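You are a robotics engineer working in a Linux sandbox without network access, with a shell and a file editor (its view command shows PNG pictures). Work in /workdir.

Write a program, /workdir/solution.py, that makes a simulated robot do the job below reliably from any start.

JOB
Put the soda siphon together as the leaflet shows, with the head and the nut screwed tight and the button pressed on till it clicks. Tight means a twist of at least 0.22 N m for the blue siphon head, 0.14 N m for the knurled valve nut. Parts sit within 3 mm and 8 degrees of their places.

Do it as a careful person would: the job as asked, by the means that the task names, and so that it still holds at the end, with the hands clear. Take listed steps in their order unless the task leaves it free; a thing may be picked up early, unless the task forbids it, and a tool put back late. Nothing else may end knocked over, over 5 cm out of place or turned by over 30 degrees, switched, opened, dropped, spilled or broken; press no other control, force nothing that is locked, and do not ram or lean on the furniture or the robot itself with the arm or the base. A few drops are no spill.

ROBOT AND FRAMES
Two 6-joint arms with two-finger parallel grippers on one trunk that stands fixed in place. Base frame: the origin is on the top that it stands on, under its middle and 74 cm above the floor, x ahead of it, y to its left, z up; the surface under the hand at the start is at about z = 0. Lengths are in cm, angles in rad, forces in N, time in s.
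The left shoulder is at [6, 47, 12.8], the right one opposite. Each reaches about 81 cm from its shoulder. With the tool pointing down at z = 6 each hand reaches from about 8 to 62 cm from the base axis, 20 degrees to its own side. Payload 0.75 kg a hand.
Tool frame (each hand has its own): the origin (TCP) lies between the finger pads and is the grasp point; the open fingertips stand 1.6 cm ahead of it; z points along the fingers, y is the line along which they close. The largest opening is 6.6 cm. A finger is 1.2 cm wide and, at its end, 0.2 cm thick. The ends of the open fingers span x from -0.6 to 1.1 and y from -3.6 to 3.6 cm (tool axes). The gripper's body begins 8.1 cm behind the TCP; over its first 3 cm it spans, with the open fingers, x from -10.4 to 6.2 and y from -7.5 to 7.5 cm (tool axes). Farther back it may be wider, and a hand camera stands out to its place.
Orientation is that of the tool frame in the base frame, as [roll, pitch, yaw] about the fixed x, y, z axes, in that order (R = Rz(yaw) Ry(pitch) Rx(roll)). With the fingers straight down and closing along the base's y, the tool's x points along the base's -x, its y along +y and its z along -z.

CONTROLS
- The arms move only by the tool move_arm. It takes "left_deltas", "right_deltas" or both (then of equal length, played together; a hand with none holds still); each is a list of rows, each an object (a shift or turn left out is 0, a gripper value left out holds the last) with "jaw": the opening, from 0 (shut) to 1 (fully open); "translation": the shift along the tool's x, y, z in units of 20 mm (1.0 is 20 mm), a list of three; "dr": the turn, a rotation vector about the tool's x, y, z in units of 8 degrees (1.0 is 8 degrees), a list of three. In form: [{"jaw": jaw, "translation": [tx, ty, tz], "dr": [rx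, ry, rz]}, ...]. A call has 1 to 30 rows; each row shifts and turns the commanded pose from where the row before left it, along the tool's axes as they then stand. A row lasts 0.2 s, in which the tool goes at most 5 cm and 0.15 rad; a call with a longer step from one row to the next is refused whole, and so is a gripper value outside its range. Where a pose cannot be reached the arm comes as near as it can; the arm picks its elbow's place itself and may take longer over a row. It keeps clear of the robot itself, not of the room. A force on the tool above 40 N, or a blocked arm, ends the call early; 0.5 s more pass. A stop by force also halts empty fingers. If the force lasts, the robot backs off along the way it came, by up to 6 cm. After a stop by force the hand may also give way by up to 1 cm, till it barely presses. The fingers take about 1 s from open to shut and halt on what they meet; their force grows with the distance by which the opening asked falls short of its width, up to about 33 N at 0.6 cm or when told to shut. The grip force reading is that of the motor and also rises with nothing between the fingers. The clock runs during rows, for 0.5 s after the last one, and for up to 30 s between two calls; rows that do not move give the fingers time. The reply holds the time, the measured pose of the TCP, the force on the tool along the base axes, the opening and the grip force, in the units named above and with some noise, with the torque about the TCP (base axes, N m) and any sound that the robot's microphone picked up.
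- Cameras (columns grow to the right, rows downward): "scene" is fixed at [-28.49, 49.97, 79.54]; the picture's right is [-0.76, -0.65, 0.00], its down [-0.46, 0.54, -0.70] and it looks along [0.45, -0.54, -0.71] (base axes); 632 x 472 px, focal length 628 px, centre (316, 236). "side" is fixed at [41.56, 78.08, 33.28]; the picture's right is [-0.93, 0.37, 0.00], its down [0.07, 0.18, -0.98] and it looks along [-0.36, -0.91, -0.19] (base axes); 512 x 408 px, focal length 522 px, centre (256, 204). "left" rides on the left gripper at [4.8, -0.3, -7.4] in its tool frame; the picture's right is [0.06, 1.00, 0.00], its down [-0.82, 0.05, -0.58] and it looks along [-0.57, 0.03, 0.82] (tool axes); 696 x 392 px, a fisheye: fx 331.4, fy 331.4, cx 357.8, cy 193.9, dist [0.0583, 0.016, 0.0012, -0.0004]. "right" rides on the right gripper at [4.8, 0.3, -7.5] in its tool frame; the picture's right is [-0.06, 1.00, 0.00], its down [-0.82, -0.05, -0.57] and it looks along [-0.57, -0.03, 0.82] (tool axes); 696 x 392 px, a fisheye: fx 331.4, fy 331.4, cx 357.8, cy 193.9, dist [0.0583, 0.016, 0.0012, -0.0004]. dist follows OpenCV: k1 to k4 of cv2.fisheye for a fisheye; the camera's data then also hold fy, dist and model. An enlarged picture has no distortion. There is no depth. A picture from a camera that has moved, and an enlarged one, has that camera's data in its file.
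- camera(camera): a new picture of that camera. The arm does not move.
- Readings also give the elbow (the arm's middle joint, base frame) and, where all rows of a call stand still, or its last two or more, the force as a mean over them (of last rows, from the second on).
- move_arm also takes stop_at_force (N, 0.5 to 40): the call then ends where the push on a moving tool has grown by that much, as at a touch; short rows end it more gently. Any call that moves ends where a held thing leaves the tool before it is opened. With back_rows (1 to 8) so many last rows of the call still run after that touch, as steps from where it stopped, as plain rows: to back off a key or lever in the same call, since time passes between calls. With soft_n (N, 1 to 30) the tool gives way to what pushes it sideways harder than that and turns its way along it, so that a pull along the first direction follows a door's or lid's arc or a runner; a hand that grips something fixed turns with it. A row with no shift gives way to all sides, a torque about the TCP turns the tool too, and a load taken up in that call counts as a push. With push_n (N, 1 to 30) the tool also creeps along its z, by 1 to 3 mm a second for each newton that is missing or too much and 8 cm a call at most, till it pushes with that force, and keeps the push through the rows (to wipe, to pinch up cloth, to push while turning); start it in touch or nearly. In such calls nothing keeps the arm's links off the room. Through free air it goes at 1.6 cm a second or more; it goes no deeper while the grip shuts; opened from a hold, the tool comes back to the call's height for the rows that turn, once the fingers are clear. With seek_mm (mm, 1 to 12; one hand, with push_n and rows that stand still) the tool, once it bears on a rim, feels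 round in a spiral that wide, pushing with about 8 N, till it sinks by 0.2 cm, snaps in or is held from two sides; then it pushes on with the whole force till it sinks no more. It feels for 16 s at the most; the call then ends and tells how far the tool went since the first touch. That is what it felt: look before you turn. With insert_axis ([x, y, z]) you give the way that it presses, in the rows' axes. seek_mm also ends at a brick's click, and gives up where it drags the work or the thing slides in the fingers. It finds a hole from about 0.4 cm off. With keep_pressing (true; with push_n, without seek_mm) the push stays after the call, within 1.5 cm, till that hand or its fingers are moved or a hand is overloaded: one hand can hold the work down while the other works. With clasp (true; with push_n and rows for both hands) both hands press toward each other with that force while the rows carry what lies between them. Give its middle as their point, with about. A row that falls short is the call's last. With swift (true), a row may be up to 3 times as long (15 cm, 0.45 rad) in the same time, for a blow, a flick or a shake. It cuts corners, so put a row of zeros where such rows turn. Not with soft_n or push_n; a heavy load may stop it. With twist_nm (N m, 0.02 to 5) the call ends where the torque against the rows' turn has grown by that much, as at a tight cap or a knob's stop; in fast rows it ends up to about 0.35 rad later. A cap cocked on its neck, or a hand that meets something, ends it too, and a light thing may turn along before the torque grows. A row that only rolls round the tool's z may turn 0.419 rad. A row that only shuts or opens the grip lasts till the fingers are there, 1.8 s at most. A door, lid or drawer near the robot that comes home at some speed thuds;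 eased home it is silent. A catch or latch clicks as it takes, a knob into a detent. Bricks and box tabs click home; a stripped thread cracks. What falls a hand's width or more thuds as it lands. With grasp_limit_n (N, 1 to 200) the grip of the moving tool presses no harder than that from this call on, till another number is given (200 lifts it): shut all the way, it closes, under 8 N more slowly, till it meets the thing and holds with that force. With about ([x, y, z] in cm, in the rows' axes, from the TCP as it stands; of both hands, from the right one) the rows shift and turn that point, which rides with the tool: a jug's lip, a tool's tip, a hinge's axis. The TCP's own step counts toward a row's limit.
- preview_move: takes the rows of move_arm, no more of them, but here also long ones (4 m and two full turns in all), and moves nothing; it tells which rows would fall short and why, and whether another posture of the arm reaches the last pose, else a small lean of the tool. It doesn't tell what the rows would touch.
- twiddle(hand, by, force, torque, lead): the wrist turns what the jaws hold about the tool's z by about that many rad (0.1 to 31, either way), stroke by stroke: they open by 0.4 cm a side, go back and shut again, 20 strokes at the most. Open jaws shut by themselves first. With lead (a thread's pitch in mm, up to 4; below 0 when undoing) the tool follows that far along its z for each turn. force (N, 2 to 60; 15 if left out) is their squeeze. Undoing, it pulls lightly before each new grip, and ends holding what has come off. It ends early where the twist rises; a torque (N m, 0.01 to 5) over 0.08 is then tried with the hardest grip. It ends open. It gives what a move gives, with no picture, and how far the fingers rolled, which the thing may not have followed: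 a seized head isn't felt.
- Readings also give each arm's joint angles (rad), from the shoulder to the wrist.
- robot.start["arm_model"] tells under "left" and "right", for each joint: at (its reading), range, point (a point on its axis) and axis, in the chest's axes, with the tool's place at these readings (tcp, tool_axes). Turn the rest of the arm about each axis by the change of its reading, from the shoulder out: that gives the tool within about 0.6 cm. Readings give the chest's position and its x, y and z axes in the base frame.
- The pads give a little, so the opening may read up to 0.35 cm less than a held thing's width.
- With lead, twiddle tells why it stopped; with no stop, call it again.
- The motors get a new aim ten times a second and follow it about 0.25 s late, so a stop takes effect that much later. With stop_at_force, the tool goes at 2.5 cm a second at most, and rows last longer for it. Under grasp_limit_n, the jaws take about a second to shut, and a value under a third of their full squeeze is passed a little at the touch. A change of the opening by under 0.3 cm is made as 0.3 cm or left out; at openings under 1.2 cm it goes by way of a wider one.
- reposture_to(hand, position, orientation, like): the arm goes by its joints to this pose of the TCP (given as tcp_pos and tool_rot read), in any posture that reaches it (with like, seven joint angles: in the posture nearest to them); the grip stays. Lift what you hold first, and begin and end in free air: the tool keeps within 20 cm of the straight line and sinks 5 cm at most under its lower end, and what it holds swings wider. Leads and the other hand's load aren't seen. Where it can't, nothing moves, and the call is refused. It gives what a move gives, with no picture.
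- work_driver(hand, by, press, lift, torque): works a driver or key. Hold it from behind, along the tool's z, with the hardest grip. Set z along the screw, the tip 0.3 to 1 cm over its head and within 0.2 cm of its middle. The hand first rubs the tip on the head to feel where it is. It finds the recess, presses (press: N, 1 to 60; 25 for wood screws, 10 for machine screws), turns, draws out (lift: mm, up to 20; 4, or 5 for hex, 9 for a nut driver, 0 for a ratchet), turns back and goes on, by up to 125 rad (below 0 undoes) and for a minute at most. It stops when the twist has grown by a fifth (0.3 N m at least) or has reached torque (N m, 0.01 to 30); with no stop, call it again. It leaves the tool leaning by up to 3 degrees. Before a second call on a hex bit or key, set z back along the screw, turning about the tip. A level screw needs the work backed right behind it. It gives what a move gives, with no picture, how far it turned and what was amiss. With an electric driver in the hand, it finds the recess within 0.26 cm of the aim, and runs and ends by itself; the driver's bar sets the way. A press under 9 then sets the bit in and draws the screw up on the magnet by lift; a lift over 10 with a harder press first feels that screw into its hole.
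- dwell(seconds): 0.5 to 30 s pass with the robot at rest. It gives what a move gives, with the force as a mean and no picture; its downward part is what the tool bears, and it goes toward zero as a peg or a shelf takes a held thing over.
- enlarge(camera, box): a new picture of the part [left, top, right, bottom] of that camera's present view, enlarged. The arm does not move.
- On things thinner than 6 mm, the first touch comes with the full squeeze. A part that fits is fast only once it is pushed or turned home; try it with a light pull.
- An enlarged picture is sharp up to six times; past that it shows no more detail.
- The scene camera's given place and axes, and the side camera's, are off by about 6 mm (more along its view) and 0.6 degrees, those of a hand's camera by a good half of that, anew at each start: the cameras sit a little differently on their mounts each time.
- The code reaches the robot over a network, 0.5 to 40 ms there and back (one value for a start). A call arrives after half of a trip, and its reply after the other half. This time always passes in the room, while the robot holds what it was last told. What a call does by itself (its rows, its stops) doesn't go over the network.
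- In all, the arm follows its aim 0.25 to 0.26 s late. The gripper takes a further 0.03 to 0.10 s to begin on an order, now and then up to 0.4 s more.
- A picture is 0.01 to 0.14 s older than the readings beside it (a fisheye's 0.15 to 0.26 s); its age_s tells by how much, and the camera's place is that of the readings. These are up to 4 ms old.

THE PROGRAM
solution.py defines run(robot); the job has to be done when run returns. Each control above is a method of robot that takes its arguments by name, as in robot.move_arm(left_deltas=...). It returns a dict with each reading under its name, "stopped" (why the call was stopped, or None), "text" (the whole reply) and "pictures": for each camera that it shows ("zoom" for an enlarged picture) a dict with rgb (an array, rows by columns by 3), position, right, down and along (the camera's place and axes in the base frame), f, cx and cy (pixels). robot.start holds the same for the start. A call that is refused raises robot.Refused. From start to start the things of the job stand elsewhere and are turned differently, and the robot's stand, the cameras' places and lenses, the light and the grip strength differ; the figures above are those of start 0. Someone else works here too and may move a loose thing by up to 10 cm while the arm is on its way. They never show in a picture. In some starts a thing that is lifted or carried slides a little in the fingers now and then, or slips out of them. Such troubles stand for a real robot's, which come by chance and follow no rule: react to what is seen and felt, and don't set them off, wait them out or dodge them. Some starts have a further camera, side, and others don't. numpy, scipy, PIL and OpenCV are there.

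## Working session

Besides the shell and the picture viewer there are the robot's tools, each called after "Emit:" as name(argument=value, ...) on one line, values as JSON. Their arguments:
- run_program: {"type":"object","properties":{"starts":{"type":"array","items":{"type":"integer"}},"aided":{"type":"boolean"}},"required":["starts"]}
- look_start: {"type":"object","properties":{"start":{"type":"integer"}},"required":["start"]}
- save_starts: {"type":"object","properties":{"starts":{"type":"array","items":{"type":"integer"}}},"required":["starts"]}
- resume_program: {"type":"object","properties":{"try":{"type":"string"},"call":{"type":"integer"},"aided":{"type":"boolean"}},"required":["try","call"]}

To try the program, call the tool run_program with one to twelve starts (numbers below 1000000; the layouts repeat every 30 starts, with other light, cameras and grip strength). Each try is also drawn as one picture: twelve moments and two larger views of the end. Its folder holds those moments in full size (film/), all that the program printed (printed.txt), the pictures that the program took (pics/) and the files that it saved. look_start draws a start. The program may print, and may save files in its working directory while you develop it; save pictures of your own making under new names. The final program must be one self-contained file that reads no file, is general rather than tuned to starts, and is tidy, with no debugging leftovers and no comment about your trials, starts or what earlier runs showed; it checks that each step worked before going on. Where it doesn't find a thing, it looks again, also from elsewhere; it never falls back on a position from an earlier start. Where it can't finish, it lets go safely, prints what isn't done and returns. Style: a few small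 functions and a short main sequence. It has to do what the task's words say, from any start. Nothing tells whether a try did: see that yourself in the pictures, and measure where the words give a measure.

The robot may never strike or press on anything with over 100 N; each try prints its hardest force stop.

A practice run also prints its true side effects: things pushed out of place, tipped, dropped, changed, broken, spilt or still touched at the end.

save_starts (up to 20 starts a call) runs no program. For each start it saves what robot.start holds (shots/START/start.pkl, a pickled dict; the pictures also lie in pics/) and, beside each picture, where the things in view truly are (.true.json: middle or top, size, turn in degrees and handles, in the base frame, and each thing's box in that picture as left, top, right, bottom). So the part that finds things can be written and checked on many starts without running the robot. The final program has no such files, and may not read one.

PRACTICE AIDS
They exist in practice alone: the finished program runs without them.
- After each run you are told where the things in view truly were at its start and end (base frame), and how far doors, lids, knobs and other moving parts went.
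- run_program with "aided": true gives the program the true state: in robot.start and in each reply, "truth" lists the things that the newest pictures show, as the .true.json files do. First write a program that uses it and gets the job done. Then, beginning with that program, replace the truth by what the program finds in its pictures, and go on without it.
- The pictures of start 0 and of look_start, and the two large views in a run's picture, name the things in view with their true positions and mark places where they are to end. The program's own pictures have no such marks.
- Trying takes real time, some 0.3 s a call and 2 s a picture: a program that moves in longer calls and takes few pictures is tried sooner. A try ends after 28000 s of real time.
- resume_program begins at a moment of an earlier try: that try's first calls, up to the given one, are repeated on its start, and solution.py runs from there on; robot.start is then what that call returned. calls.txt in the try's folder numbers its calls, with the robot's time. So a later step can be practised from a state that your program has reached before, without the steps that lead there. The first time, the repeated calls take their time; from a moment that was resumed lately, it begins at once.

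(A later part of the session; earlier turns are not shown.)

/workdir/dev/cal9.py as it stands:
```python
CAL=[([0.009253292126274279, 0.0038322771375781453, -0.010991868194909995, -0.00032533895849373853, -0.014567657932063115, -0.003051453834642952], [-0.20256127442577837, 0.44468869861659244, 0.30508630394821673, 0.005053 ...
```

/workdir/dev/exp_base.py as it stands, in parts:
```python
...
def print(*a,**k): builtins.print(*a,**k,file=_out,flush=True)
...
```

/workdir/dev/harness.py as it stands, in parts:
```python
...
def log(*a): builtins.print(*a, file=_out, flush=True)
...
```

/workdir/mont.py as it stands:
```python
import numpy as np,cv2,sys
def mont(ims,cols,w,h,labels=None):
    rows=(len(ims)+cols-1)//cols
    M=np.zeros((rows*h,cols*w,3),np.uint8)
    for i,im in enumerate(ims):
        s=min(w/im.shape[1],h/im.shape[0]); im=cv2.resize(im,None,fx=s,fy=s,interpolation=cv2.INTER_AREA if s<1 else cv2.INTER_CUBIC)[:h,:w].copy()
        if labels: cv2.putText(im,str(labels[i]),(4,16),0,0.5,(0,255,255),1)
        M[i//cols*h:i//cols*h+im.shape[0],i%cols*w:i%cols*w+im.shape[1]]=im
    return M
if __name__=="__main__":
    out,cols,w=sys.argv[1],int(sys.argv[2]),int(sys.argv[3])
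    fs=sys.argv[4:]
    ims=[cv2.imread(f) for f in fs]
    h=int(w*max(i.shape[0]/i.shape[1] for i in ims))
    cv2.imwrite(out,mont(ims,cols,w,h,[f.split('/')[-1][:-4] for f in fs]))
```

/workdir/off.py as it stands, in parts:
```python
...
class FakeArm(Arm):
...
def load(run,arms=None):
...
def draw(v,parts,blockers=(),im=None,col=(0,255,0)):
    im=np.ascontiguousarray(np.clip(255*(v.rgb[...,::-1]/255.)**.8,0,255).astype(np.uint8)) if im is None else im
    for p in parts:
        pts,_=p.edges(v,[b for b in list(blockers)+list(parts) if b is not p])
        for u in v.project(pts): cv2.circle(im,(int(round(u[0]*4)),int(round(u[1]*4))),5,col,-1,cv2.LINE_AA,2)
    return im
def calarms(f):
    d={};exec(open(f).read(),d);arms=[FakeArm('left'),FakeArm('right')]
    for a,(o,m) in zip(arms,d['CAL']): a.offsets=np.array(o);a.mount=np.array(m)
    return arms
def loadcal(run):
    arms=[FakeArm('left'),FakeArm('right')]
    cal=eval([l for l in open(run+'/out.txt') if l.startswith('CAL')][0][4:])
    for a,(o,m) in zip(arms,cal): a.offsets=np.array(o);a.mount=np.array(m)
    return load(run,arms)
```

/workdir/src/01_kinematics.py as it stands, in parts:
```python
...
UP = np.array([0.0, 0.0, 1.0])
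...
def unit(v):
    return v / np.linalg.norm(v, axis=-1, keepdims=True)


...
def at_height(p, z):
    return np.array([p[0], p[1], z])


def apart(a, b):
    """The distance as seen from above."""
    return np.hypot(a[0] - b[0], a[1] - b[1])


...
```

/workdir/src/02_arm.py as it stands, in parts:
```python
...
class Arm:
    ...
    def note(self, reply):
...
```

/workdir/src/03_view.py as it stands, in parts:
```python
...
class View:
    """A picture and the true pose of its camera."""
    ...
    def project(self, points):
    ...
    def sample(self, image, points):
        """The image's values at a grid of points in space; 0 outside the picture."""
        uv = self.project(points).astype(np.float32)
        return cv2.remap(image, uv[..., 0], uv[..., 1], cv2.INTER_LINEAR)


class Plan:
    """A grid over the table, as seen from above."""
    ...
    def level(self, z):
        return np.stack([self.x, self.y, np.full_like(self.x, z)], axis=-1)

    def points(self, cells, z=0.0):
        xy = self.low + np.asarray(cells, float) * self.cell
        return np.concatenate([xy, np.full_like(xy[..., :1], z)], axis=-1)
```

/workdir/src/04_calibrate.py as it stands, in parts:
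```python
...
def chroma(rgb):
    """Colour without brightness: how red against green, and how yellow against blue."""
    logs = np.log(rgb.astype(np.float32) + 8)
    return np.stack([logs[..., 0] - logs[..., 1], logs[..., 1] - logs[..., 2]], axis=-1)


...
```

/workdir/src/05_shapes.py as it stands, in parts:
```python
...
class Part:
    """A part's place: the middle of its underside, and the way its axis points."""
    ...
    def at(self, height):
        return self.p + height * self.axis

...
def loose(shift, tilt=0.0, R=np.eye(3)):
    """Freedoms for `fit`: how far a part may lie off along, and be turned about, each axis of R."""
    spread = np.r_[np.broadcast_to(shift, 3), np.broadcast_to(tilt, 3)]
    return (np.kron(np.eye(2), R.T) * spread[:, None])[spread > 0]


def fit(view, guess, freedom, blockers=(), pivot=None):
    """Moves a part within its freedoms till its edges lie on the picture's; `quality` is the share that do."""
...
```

View /workdir/v/a.jpg

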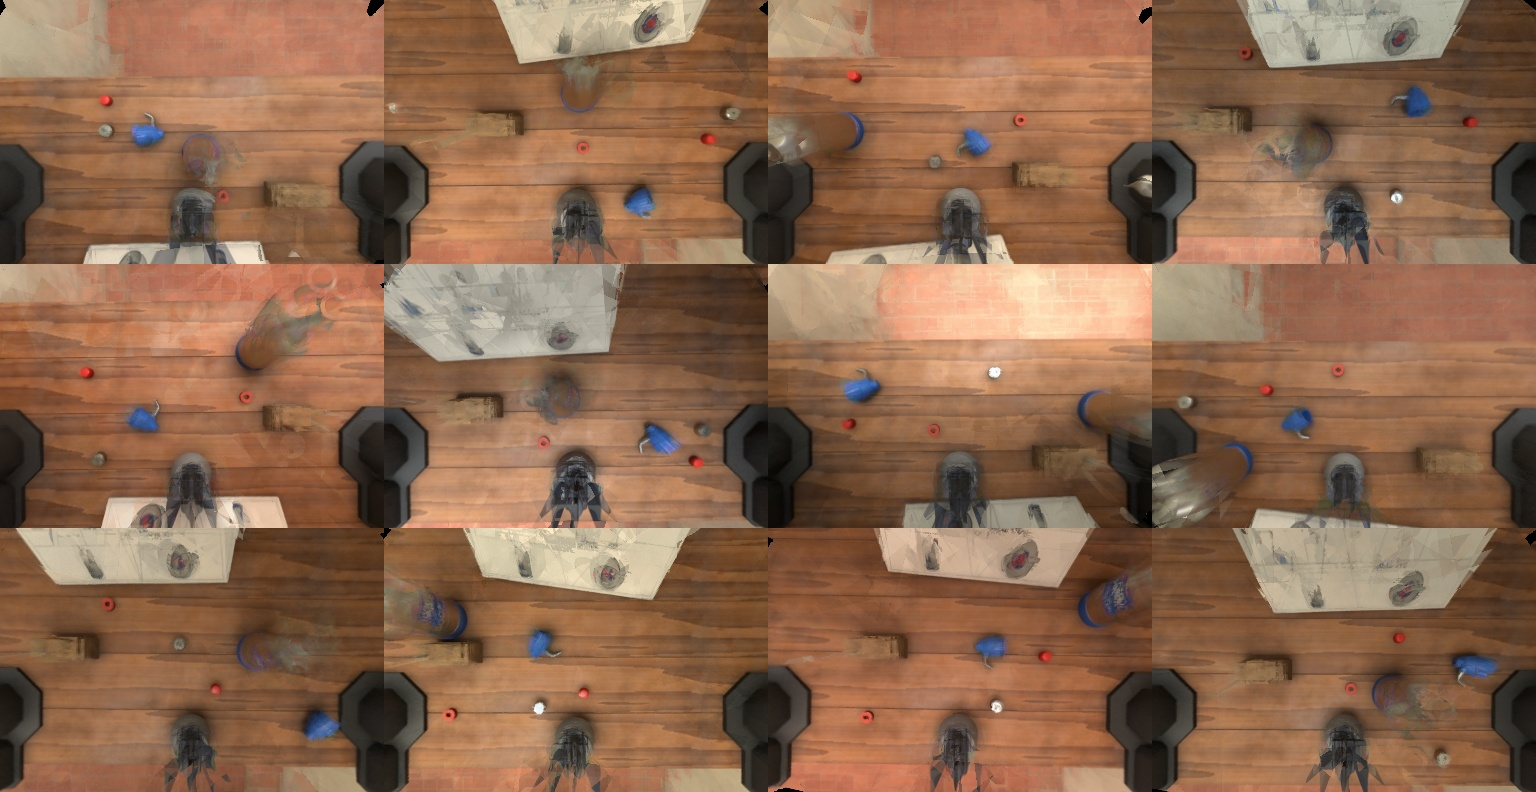

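```bash
cd /workdir; cat > t6.py <<'E'
from off import *
import matplotlib; 
E
python3 -c "import matplotlib" 2>&1; python3 - <<'E'
from off import *
D={}
def add(k,x): D.setdefault(k,[]).append(x)
for run in sorted(glob.glob('runs/012_*')):
  arms,views,truth=loadcal(run)
  T={k:np.array(t['centre']) for k,t in truth.items()}
  for k in (0,1):
    vs=views[8*k:8*k+8]
    red=np.sort([v.rgb[...,0] for v in vs],axis=0)[-2]
    ok=cv2.erode((red>0.55*np.median(red[:100])).astype(np.uint8),np.ones((7,7)))
    for v in vs:
        ch=np.dstack([chroma(cv2.GaussianBlur(v.rgb,(0,0),1)),np.log(v.rgb.sum(-1,dtype=np.float32)+24)])
        t=Plan(1.0,(0,-30),(28,30)).level(0.); m=v.sample(ok,t)>0
        s=v.sample(ch,t)[m]; w=np.median(s,axis=0); add('WOOD',w[None]); ch-=w
        def S(k,pts):
            pts=np.array(pts,float).reshape(1,-1,3); m=v.sample(ok,pts)[0]>0; add(k,v.sample(ch,pts)[0][m])
        add('wood',s[::20]-w)
        ring=lambda r:np.array([[r*np.cos(a),r*np.sin(a),0] for a in np.arange(6)])
        S('seal',at_height(T['seal'],.9)+ring(1.1));S('button',at_height(T['button'],1.6)+ring(.6));S('nut',at_height(T['nut'],1.7)+ring(.9))
        S('head',at_height(T['head'],2.5)+ring(.3));S('tube',[at_height(T['tube'],z) for z in (8,11,14,16.7)]);S('pin',[at_height(T['pin'],z) for z in (5,5.5,6,7,8)])
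        S('block',at_height((T['pin']+T['tube'])/2,4.5)+ring(1))
        b=at_height(T['bottle'],0);S('shoulder',b+[0,0,14]+ring(1.));u=unit(at_height(v.c-b,0))
        if apart(v.c,b)>10: S('base',b+4.8*u+[0,0,.8])
        if 'leaflet' in T: S('leaflet',at_height(T['leaflet'],3)-[7,0,0]+ring(1))
        elif run[-2:]!='43': S('floor',np.array([[46,y,0] for y in range(-30,10,5)]))
for k,x in D.items():
    x=np.vstack(x); print(f'{k:9s}',len(x),*[np.percentile(x[:,i],[5,25,50,75,95]) for i in range(3)])
E
```

```text
Traceback (most recent call last):
  File "<string>", line 1, in <module>
    import matplotlib
ModuleNotFoundError: No module named 'matplotlib'
WOOD      192 [0.27 0.3  0.33 0.36 0.42] [0.25 0.29 0.32 0.34 0.37] [5.68 5.8  5.86 5.93 6.02]
wood      9666 [-0.28 -0.03  0.    0.02  0.05] [-0.24 -0.04  0.    0.03  0.08] [-0.49 -0.13 -0.    0.1   0.25]
seal      640 [0.08 0.35 0.42 0.45 0.52] [-0.13 -0.11 -0.09 -0.06  0.02] [-0.32 -0.03  0.1   0.15  0.23]
button    682 [0.19 0.56 0.76 0.87 0.95] [-0.25 -0.2  -0.14 -0.1  -0.05] [-0.18 -0.07  0.02  0.12  0.39]
nut       626 [-0.36 -0.31 -0.29 -0.26 -0.21] [-0.34 -0.28 -0.2  -0.16 -0.1 ] [-0.23  0.04  0.31  0.71  0.87]
head      698 [-0.84 -0.78 -0.73 -0.6  -0.37] [-0.82 -0.8  -0.77 -0.71 -0.58] [-0.47 -0.23 -0.11  0.05  0.21]
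tube      288 [-0.3  -0.26 -0.2  -0.11 -0.01] [-0.21 -0.17 -0.12 -0.06  0.01] [-0.2   0.01  0.11  0.32  0.6 ]
pin       512 [-0.1  -0.06 -0.    0.09  0.16] [0.03 0.15 0.44 0.75 1.07] [-0.82 -0.6  -0.27  0.02  0.27]
block     596 [-0.1  -0.09 -0.08 -0.06  0.07] [-0.02  0.02  0.03  0.06  0.47] [-0.47 -0.07  0.01  0.08  0.16]
shoulder  536 [-0.34 -0.31 -0.28 -0.25 -0.17] [-0.31 -0.25 -0.2  -0.14 -0.09] [-0.63 -0.3  -0.1   0.32  0.83]
base      103 [-0.72 -0.55 -0.44 -0.28 -0.1 ] [-0.82 -0.76 -0.7  -0.58 -0.27] [-1.05 -0.87 -0.64 -0.48 -0.19]
leaflet   446 [-0.29 -0.28 -0.26 -0.25 -0.24] [-0.21 -0.19 -0.18 -0.17 -0.15] [0.22 0.39 0.48 0.57 0.66]
```

```bash
cd /workdir; cat > src/06_finding.py <<'E'
# ---------------------------------------------------------------- finding the parts by their colours

def ring(radius, z, n=6):
    return [(radius * np.cos(a), radius * np.sin(a), z) for a in np.arange(n) * 2 * np.pi / n]


# For each part, the colours seen at points round its foot: (toward the camera, sideways, up).
LOOKS = {
    "bottle": [("blue", [(4.8, 0, 0.8), (3.7, 3.1, 0.8), (3.7, -3.1, 0.8)]), ("pale", ring(1.5, 15.0, 4)),
               ("no blue", [(6.3, 0, 0), (4.5, 4.5, 0), (4.5, -4.5, 0)])],
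    "tube": [("pale", [(0, 0, z) for z in (7, 9, 11, 13, 15, 16.7)]),
             ("no pale", [(0, y, z) for y in (-1.5, 1.5) for z in (7, 10, 13)])],
    "seal": [("red", ring(1.05, 0.8)), ("no red", [(0, 0, 0.5), (-0.3, 0, 0.9)]), ("wood", ring(2.6, 0.4))],
    "head": [("blue", ring(1.5, 2.3) + [(0, 0, 2.3)]), ("no blue", ring(5.5, 2.3)), ("wood", ring(7, 2.3))],
    "pin": [("brass", [(0, 0, z) for z in (5, 5.6, 6.5, 7.3, 8.1)])],
    "nut": [("pale", ring(0.95, 1.6)), ("wood", ring(2.8, 0.8, 8))],
    "button": [("red", ring(0.7, 1.3)), ("red", [(0, 0, 1.3)]), ("wood", ring(2.6, 0.8))],
}


def learn_colours(arm, views):
    """Notes which pixels the open fingers cover, and how the table's wood looks to this camera."""
    red = np.sort([view.rgb[..., 0] for view in views], axis=0)[-2]
    arm.unhidden = cv2.erode(np.float32(red > 0.55 * np.median(red[:100])), np.ones((7, 7)))
    table = Plan(1.0, (0, -30), (28, 30)).level(0.0)
    arm.wood = np.median(np.vstack([v.sample(chroma(v.rgb), table)[v.sample(arm.unhidden, table) > 0.5]
                                    for v in views]), axis=0)


def colour(view, name):
    """How surely each pixel has a colour, from 0 to 1."""
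    if not hasattr(view, "colours"):
        a, b = np.moveaxis(chroma(cv2.GaussianBlur(view.rgb, (0, 0), 0.8)) - view.arm.wood, -1, 0)
        red, blue, brass, grey = (np.clip(x, 0, 1) for x in
                                  ((a - 0.15) / 0.15, (-b - 0.4) / 0.2, (b - 0.15) / 0.2, (-a - 0.1) / 0.1))
        view.colours = {"red": red, "blue": blue, "brass": brass, "pale": grey * (1 - blue),
                        "wood": 1 - np.max([red, blue, brass, grey], axis=0)}
    return 1 - view.colours[name[3:]] if name.startswith("no ") else view.colours[name]


def likeness(views, looks, plan):
    """For each place on the plan, how well the views agree that a thing of these looks stands there."""
    seen, agree = np.zeros((2, len(looks), *plan.x.shape))
    for view in views:
        foot = plan.level(0.0)
        toward = unit((view.c - foot) * [1, 1, 0] + 1e-6)
        sideways = np.cross(UP, toward)
        weight = np.clip(40 / np.linalg.norm(view.c - foot, axis=-1), 0, 1) ** 3
        for k, (name, probes) in enumerate(looks):
            image = np.dstack([view.arm.unhidden, view.arm.unhidden * colour(view, name)])
            total = sum(view.sample(image, foot + x * toward + y * sideways + z * UP) for x, y, z in probes)
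            seen[k] += weight * total[..., 0] / len(probes)
            agree[k] += weight * total[..., 1] / len(probes)
    return np.prod(agree / (seen + 0.3), axis=0)


def likely_places(views, looks, plan, count=3):
    """The best places for a thing of these looks, each with its likeness."""
    score, places = cv2.GaussianBlur(likeness(views, looks, plan), (0, 0), 0.6), []
    for _ in range(count):
        row, column = np.unravel_index(np.argmax(score), score.shape)
        places.append((plan.points([column, row]), score[row, column]))
        score[np.hypot(plan.x - plan.x[row, column], plan.y - plan.y[row, column]) < 3.5] = 0
    return places
E
cat > t6.py <<'E'
from off import *
for run in sorted(glob.glob('runs/012_*')):
  arms,views,truth=loadcal(run)
  T={k:np.array(t['centre']) for k,t in truth.items()}
  for k in (0,1): learn_colours(arms[k],views[8*k:8*k+8])
  s=run[-2:]+' ';t0=time.time()
  for name in LOOKS:
    pl=likely_places(views,LOOKS[name],Plan(0.5,(-10,-42),(46,42)))
    s+=f"{name[:4]} {apart(pl[0][0],T[name]):4.1f} {pl[0][1]:.2f}/{pl[1][1]:.2f} | "
  print(s,'%.0f'%(time.time()-t0),flush=True)
E
python3 t6.py
```

```text
32 bott  0.3 0.35/0.04 | tube  0.5 0.58/0.36 | seal 36.0 0.20/0.19 | head  1.7 0.86/0.37 | pin  0.2 0.68/0.08 | nut  0.3 0.86/0.50 | butt  0.9 0.73/0.30 |  2
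33 bott 34.0 0.48/0.38 | tube  0.6 0.78/0.38 | seal  0.4 0.41/0.17 | head  1.9 0.86/0.45 | pin  0.6 0.67/0.10 | nut  0.2 0.77/0.54 | butt  0.3 0.72/0.52 |  2
35 bott  0.4 0.59/0.11 | tube  0.3 0.73/0.37 | seal  0.4 0.30/0.18 | head  1.9 0.91/0.34 | pin  0.2 0.74/0.10 | nut  0.2 0.87/0.47 | butt  0.6 0.65/0.63 |  2
37 bott  0.1 0.22/0.08 | tube  0.9 0.54/0.40 | seal  1.7 0.17/0.17 | head  2.0 0.90/0.35 | pin  0.6 0.74/0.12 | nut  0.5 0.86/0.47 | butt  0.5 0.80/0.64 |  2
43 bott  0.0 0.44/0.10 | tube  0.2 0.61/0.41 | seal  0.6 0.38/0.20 | head  2.2 0.90/0.43 | pin  0.3 0.69/0.13 | nut  0.5 0.85/0.49 | butt  0.6 0.79/0.58 |  2
46 bott 30.5 0.22/0.17 | tube  0.2 0.50/0.39 | seal  0.2 0.39/0.16 | head  1.8 0.85/0.34 | pin  0.3 0.70/0.11 | nut  0.4 0.78/0.47 | butt  0.1 0.66/0.31 |  2
48 bott  0.4 0.43/0.16 | tube  0.5 0.56/0.35 | seal  0.1 0.39/0.18 | head  1.8 0.86/0.40 | pin  0.2 0.72/0.15 | nut  0.0 0.90/0.50 | butt  0.1 0.81/0.53 |  2
52 bott  0.3 0.66/0.15 | tube  0.2 0.61/0.41 | seal  0.5 0.43/0.19 | head  1.6 0.90/0.40 | pin  0.5 0.70/0.04 | nut  0.3 0.75/0.45 | butt  0.4 0.86/0.57 |  2
53 bott 25.7 0.53/0.45 | tube  0.5 0.63/0.42 | seal 34.7 0.18/0.17 | head  2.5 0.70/0.46 | pin  0.5 0.73/0.16 | nut  0.2 0.86/0.55 | butt  0.6 0.76/0.70 |  2
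55 bott  0.6 0.64/0.18 | tube  0.9 0.63/0.47 | seal 33.1 0.28/0.15 | head  1.6 0.92/0.45 | pin  0.5 0.73/0.14 | nut  0.2 0.88/0.46 | butt 32.6 0.67/0.50 |  2
57 bott  0.7 0.59/0.23 | tube  1.0 0.75/0.42 | seal 47.4 0.18/0.17 | head  1.9 0.91/0.41 | pin  0.6 0.65/0.16 | nut  0.5 0.89/0.50 | butt  0.4 0.84/0.68 |  2
59 bott  0.5 0.50/0.21 | tube  0.5 0.68/0.38 | seal  0.6 0.45/0.19 | head  2.1 0.76/0.41 | pin  0.6 0.71/0.15 | nut  0.1 0.71/0.46 | butt  0.5 0.88/0.51 |  2
```

```bash
cd /workdir; python3 - <<'E'
import re
s=open('src/06_finding.py').read()
a=s.index('LOOKS = {'); b=s.index('def learn_colours')
s=s[:a]+'''LOOKS = {
    "head": [("blue", ring(1.5, 2.3) + [(0, 0, 2.3)]), ("blue", [(0, 0, 2.3)]), ("wood", ring(7, 2.3))],
    "bottle": [("blue", [(4.8, 0, 0.8), (3.7, 3.1, 0.8), (3.7, -3.1, 0.8), (2, 4.3, 0.8), (2, -4.3, 0.8)]),
               ("pale", [(0, 0, 16.5), (0, 0, 14)]), ("pale", [(0, 2.7, 13.3)]), ("pale", [(0, -2.7, 13.3)]),
               ("no blue", [(6.3, 0, 0), (4.5, 4.5, 0), (4.5, -4.5, 0)])],
    "tube": [("pale", [(0, 0, z) for z in (7, 9, 11)]), ("pale", [(0, 0, z) for z in (13, 15, 16.7)]),
             ("no pale", [(0, y, z) for y in (-1.5, 1.5) for z in (7, 10, 13)]), ("no pale", ring(2, 4))],
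    "button": [("deep red", ring(0.7, 1.3)), ("red", [(0, 0, 1.3)]), ("wood", ring(2.6, 0.8))],
    "seal": [("red", ring(1.05, 0.8)), ("no deep red", ring(0.5, 0.8)), ("wood", ring(2.6, 0.4))],
    "pin": [("brass", [(0, 0, z) for z in (5, 5.6, 6.5, 7.3, 8.1)])],
    "nut": [("pale", ring(0.95, 1.6, 3)), ("pale", ring(-0.95, 1.6, 3)), ("wood", ring(2.8, 0.8, 8))],
}


'''+s[b:]
s=s.replace('''"wood": 1 - np.max([red, blue, brass, grey], axis=0)}''','''"deep red": np.clip((a - 0.45) / 0.2, 0, 1), "wood": 1 - np.max([red, blue, brass, grey], axis=0)}''')
open('src/06_finding.py','w').write(s)
E
python3 t6.py
```

```text
32 head  1.7 0.87/0.42 | bott  0.3 0.23/0.01 | tube  0.5 0.39/0.16 | butt  0.9 0.55/0.05 | seal  0.4 0.38/0.25 | pin  0.2 0.68/0.08 | nut  0.3 0.79/0.42 |  2
33 head  1.9 0.87/0.45 | bott  0.3 0.28/0.07 | tube  0.6 0.54/0.20 | butt  0.3 0.64/0.04 | seal  0.4 0.72/0.19 | pin  0.6 0.67/0.10 | nut  0.2 0.68/0.51 |  2
35 head  1.9 0.91/0.29 | bott  0.4 0.39/0.05 | tube  0.3 0.53/0.23 | butt  0.6 0.55/0.05 | seal  0.4 0.72/0.21 | pin  0.2 0.74/0.10 | nut  0.2 0.78/0.44 |  2
37 head  2.2 0.90/0.55 | bott  0.1 0.15/0.04 | tube  0.9 0.31/0.18 | butt  0.5 0.72/0.29 | seal  0.4 0.44/0.19 | pin  0.6 0.74/0.12 | nut  0.5 0.78/0.43 |  2
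43 head  2.2 0.91/0.52 | bott  0.0 0.27/0.01 | tube  0.2 0.41/0.23 | butt  0.6 0.68/0.04 | seal  0.6 0.72/0.20 | pin  0.3 0.69/0.13 | nut  0.5 0.76/0.43 |  2
46 head  1.8 0.85/0.37 | bott  0.4 0.12/0.04 | tube  0.2 0.28/0.20 | butt  0.1 0.54/0.01 | seal  0.2 0.57/0.19 | pin  0.3 0.70/0.11 | nut  0.4 0.67/0.45 |  2
48 head  1.8 0.88/0.40 | bott  0.4 0.28/0.09 | tube  0.5 0.37/0.20 | butt  0.1 0.73/0.05 | seal  0.4 0.72/0.19 | pin  0.2 0.72/0.15 | nut  0.0 0.85/0.45 |  2
52 head  1.7 0.91/0.60 | bott  0.3 0.49/0.12 | tube  0.2 0.43/0.24 | butt  0.8 0.74/0.03 | seal  0.5 0.76/0.21 | pin  0.5 0.70/0.04 | nut  0.3 0.64/0.41 |  2
53 head  2.5 0.71/0.50 | bott  0.2 0.33/0.28 | tube  0.5 0.40/0.20 | butt  0.6 0.41/0.23 | seal  0.9 0.54/0.45 | pin  0.5 0.73/0.16 | nut  0.2 0.79/0.53 |  2
55 head  1.3 0.90/0.43 | bott  0.6 0.46/0.04 | tube  0.9 0.39/0.29 | butt  0.5 0.31/0.14 | seal  0.4 0.57/0.49 | pin  0.5 0.73/0.14 | nut  0.2 0.81/0.42 |  2
57 head  1.9 0.92/0.33 | bott  0.6 0.42/0.06 | tube  1.0 0.53/0.20 | butt  0.4 0.67/0.11 | seal  1.0 0.65/0.26 | pin  0.6 0.65/0.16 | nut  0.5 0.83/0.46 |  2
59 head  2.1 0.81/0.46 | bott  0.5 0.36/0.05 | tube  0.5 0.47/0.19 | butt  0.5 0.76/0.03 | seal  0.6 0.69/0.23 | pin  0.6 0.71/0.15 | nut  0.1 0.62/0.43 |  2
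```

```bash
cd /workdir; python3 - <<'E'
from off import *
def box(im,v,p,R,lo,hi,col):
    C=np.array(list(itertools.product(*zip(lo,hi))))
    for a,b in itertools.combinations(C,2):
        if (a!=b).sum()==1:
            u=v.project(p+np.linspace(a,b,8)@R.T)*S; cv2.polylines(im,[np.int32(u)],False,col,1,cv2.LINE_AA)
def sph(im,v,c,r):
    u=v.project(np.array(c,float))*S; cv2.circle(im,tuple(np.int32(u)),int(S*r*v.focal[0]/((c-v.c)@v.R[:,2])),(0,255,0),1,cv2.LINE_AA)
ims=[];S=1.6
for n,cam in ((0,'side'),(0,'scene'),(9,'side'),(17,'side')):
    st=pickle.load(open(f'shots/{n}/start.pkl','rb'))
    if cam not in st['pictures']: continue
    v=View(st['pictures'][cam]); im=cv2.resize(np.uint8(255*(v.rgb[...,::-1]/255.)**.6),None,fx=S,fy=S,interpolation=cv2.INTER_CUBIC)
    for side in ('left','right'):
        a=FakeArm(side);a.note(st);p,R=a.pose
        box(im,v,p,R,(-10.4,-7.5,-11.1),(6.2,7.5,-8.1),(0,255,255)); box(im,v,p,R,(-.6,-3.6,0),(1.1,3.6,1.6),(255,255,0))
        sph(im,v,p-20*R[:,2],3.5)
    for c,r in (((0,0,2),4.8),((0,0,8),3.5),((-4,0,20),2.2),((-8,0,32),2.2)): sph(im,v,np.array(c),r)
    ims.append(im)
cv2.imwrite('v/a.jpg',mont(ims,2,800,640))
E
```

```text
(no output)
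```

View /workdir/v/a.jpg

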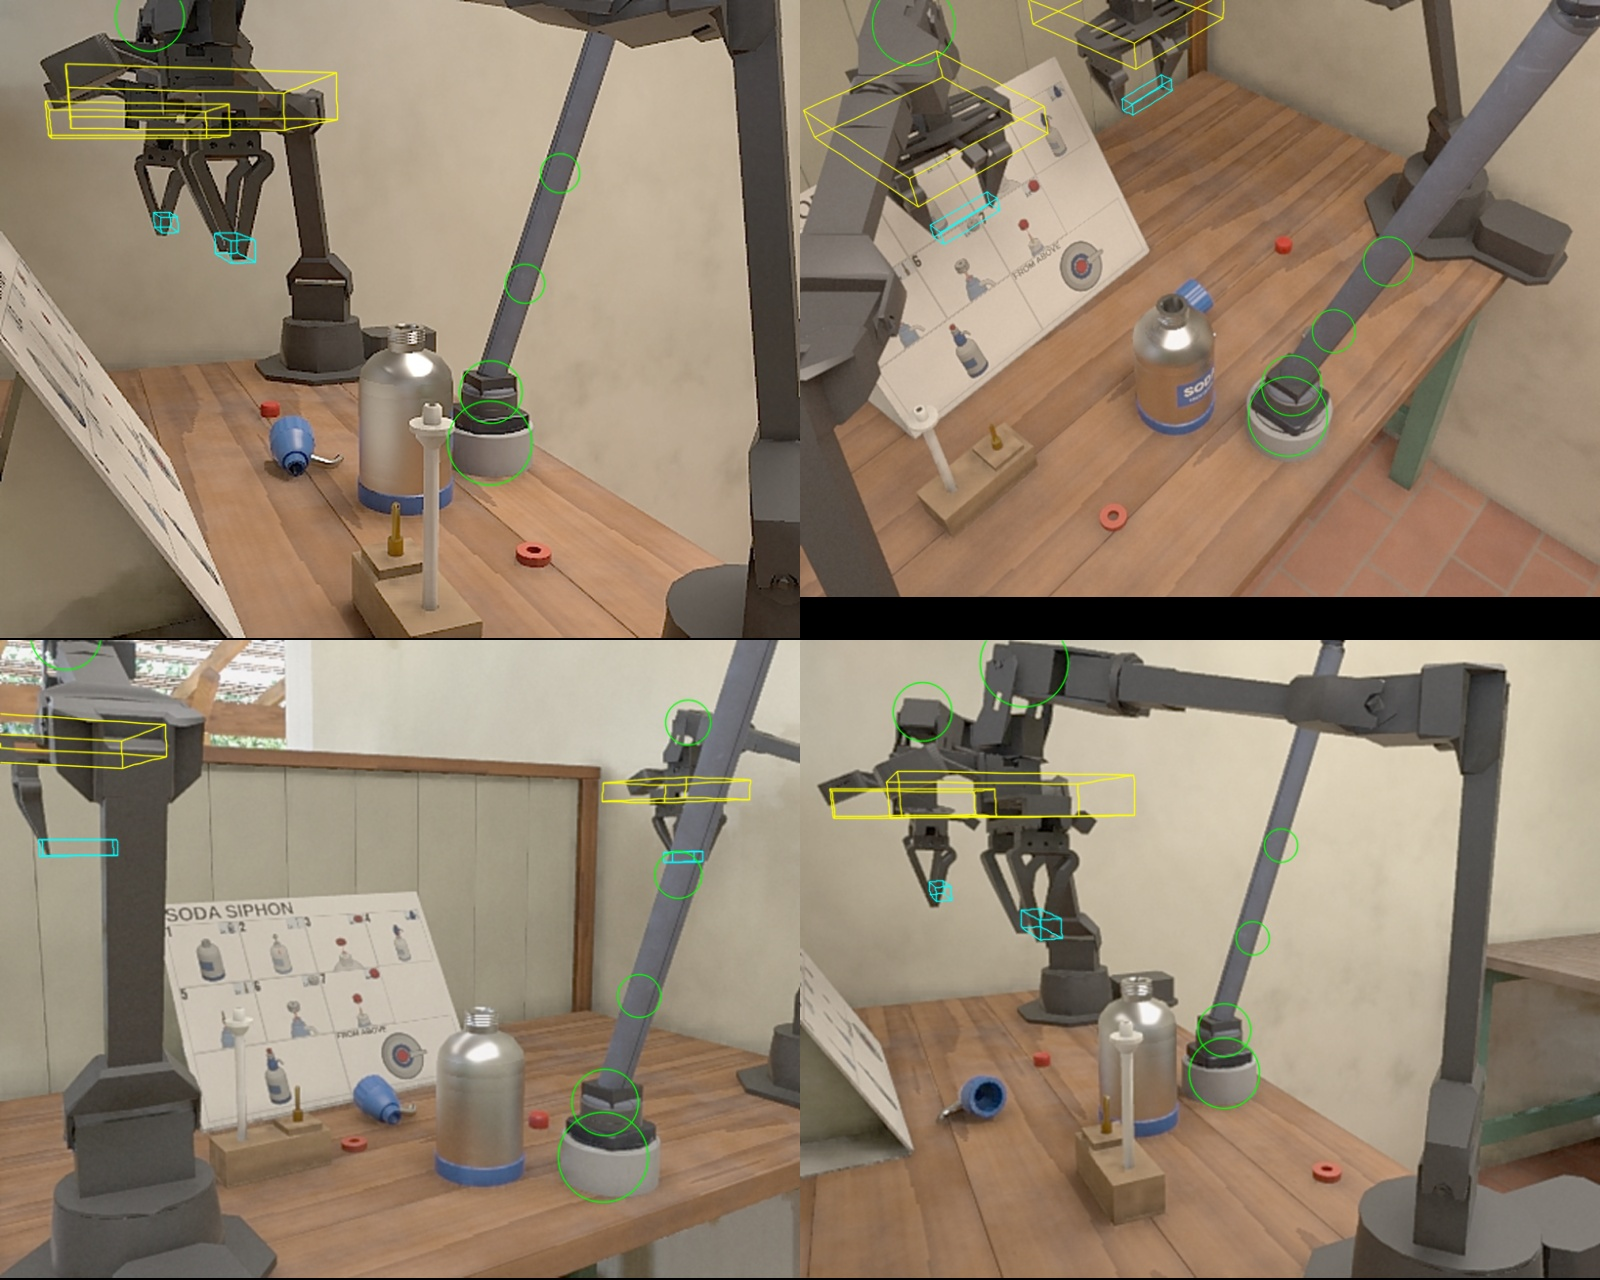

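```bash
cd /workdir
python3 - <<'E'
from off import *
arms=calarms('dev/cal9.py')
arms,views,truth=load('runs/010_start9',arms)
ims=[]
for v in views:
    if v.fisheye: continue
    u=v.project(np.array([28,9.5,2.4]))
    if np.abs(u-348).max()<100:
        best=None
        for dx in (0,):
            g=Part('head',[31.2,10.6,3.1],[-.96,0.08,-.26])
            h=fit(v,g,loose([.6,.8,.1],[.02,.02,.15]))
        print(v.n,h.p,h.axis,h.quality,v.c)
        im=draw(v,[h])
        side=unit(np.cross(UP,h.axis)); up=np.cross(h.axis,side)
        for dip in (0.25,):
            s=side*np.cos(dip)-up*np.sin(dip)
            for r,z in ((2,4.2),(3,4.2),(4,4.2),(5,4.2),(6,4.2),(5,3.2),(6,3.2),(5,2.2),(6,2.2)):
                cv2.circle(im,tuple(np.int32(v.project(h.at(z)+r*s))),4,(0,0,255),-1)
        ims.append(im)
cv2.imwrite('v/a.jpg',mont(ims,len(ims),600,600))
E
```

```text
Traceback (most recent call last):
  File "<stdin>", line 21, in <module>
  File "/workdir/mont.py", line 3, in mont
    rows=(len(ims)+cols-1)//cols
         ~~~~~~~~~~~~~~~~~^^~~~~
ZeroDivisionError: integer division or modulo by zero
```

```bash
cd /workdir; ls runs/010_start9/pics/*.png; python3 - <<'E'
from off import *
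arms=calarms('dev/cal9.py')
arms,views,truth=load('runs/009_start9',arms)
ims=[]
for v in views:
    if v.fisheye: continue
    u=v.project(np.array([28,9.5,2.4]))
    print(v.n,u)
    if np.abs(u-348).max()<150:
        g=Part('head',[31.2,10.6,3.1],[-.96,0.08,-.26])
        h=fit(v,g,loose([.6,.8,.1],[.02,.02,.15]))
        print(v.n,h.p,h.axis,h.quality,v.c)
        im=draw(v,[h])
        side=unit(np.cross(UP,h.axis)); up=np.cross(h.axis,side)
        for dip in (0.25,):
            s=side*np.cos(dip)-up*np.sin(dip)
            for r,z in ((2,4.2),(3,4.2),(4,4.2),(5,4.2),(6,4.2),(5,3.2),(6,3.2),(5,2.2),(6,2.2)):
                cv2.circle(im,tuple(np.int32(v.project(h.at(z)+r*s))),4,(0,0,255),-1)
        ims.append(im)
cv2.imwrite('v/a.jpg',mont(ims,len(ims),600,600))
E
```

```text
runs/010_start9/pics/078_left.png
runs/010_start9/pics/079_right.png
runs/010_start9/pics/085_zoom.png
runs/010_start9/pics/086_zoom.png
runs/010_start9/pics/091_zoom.png
runs/010_start9/pics/094_zoom.png
runs/010_start9/pics/095_zoom.png
63 [365.25 927.21]
68 [1503.42  215.35]
73 [ 607.59 1504.21]
78 [361.86 385.24]
78 [31.23 10.75  2.99] [-0.97  0.03 -0.24] 0.6670194988330255 [25.83 15.74 17.01]
85 [-327.75 1801.53]
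90 [-541.66 1114.44]
95 [337.02 356.82]
95 [31.03 10.89  3.17] [-0.96  0.03 -0.27] 0.6421777974675652 [21.38 -7.06 11.07]
96 [-804.59 -456.41]
97 [-642.17  306.04]
98 [-552.02  851.31]
```

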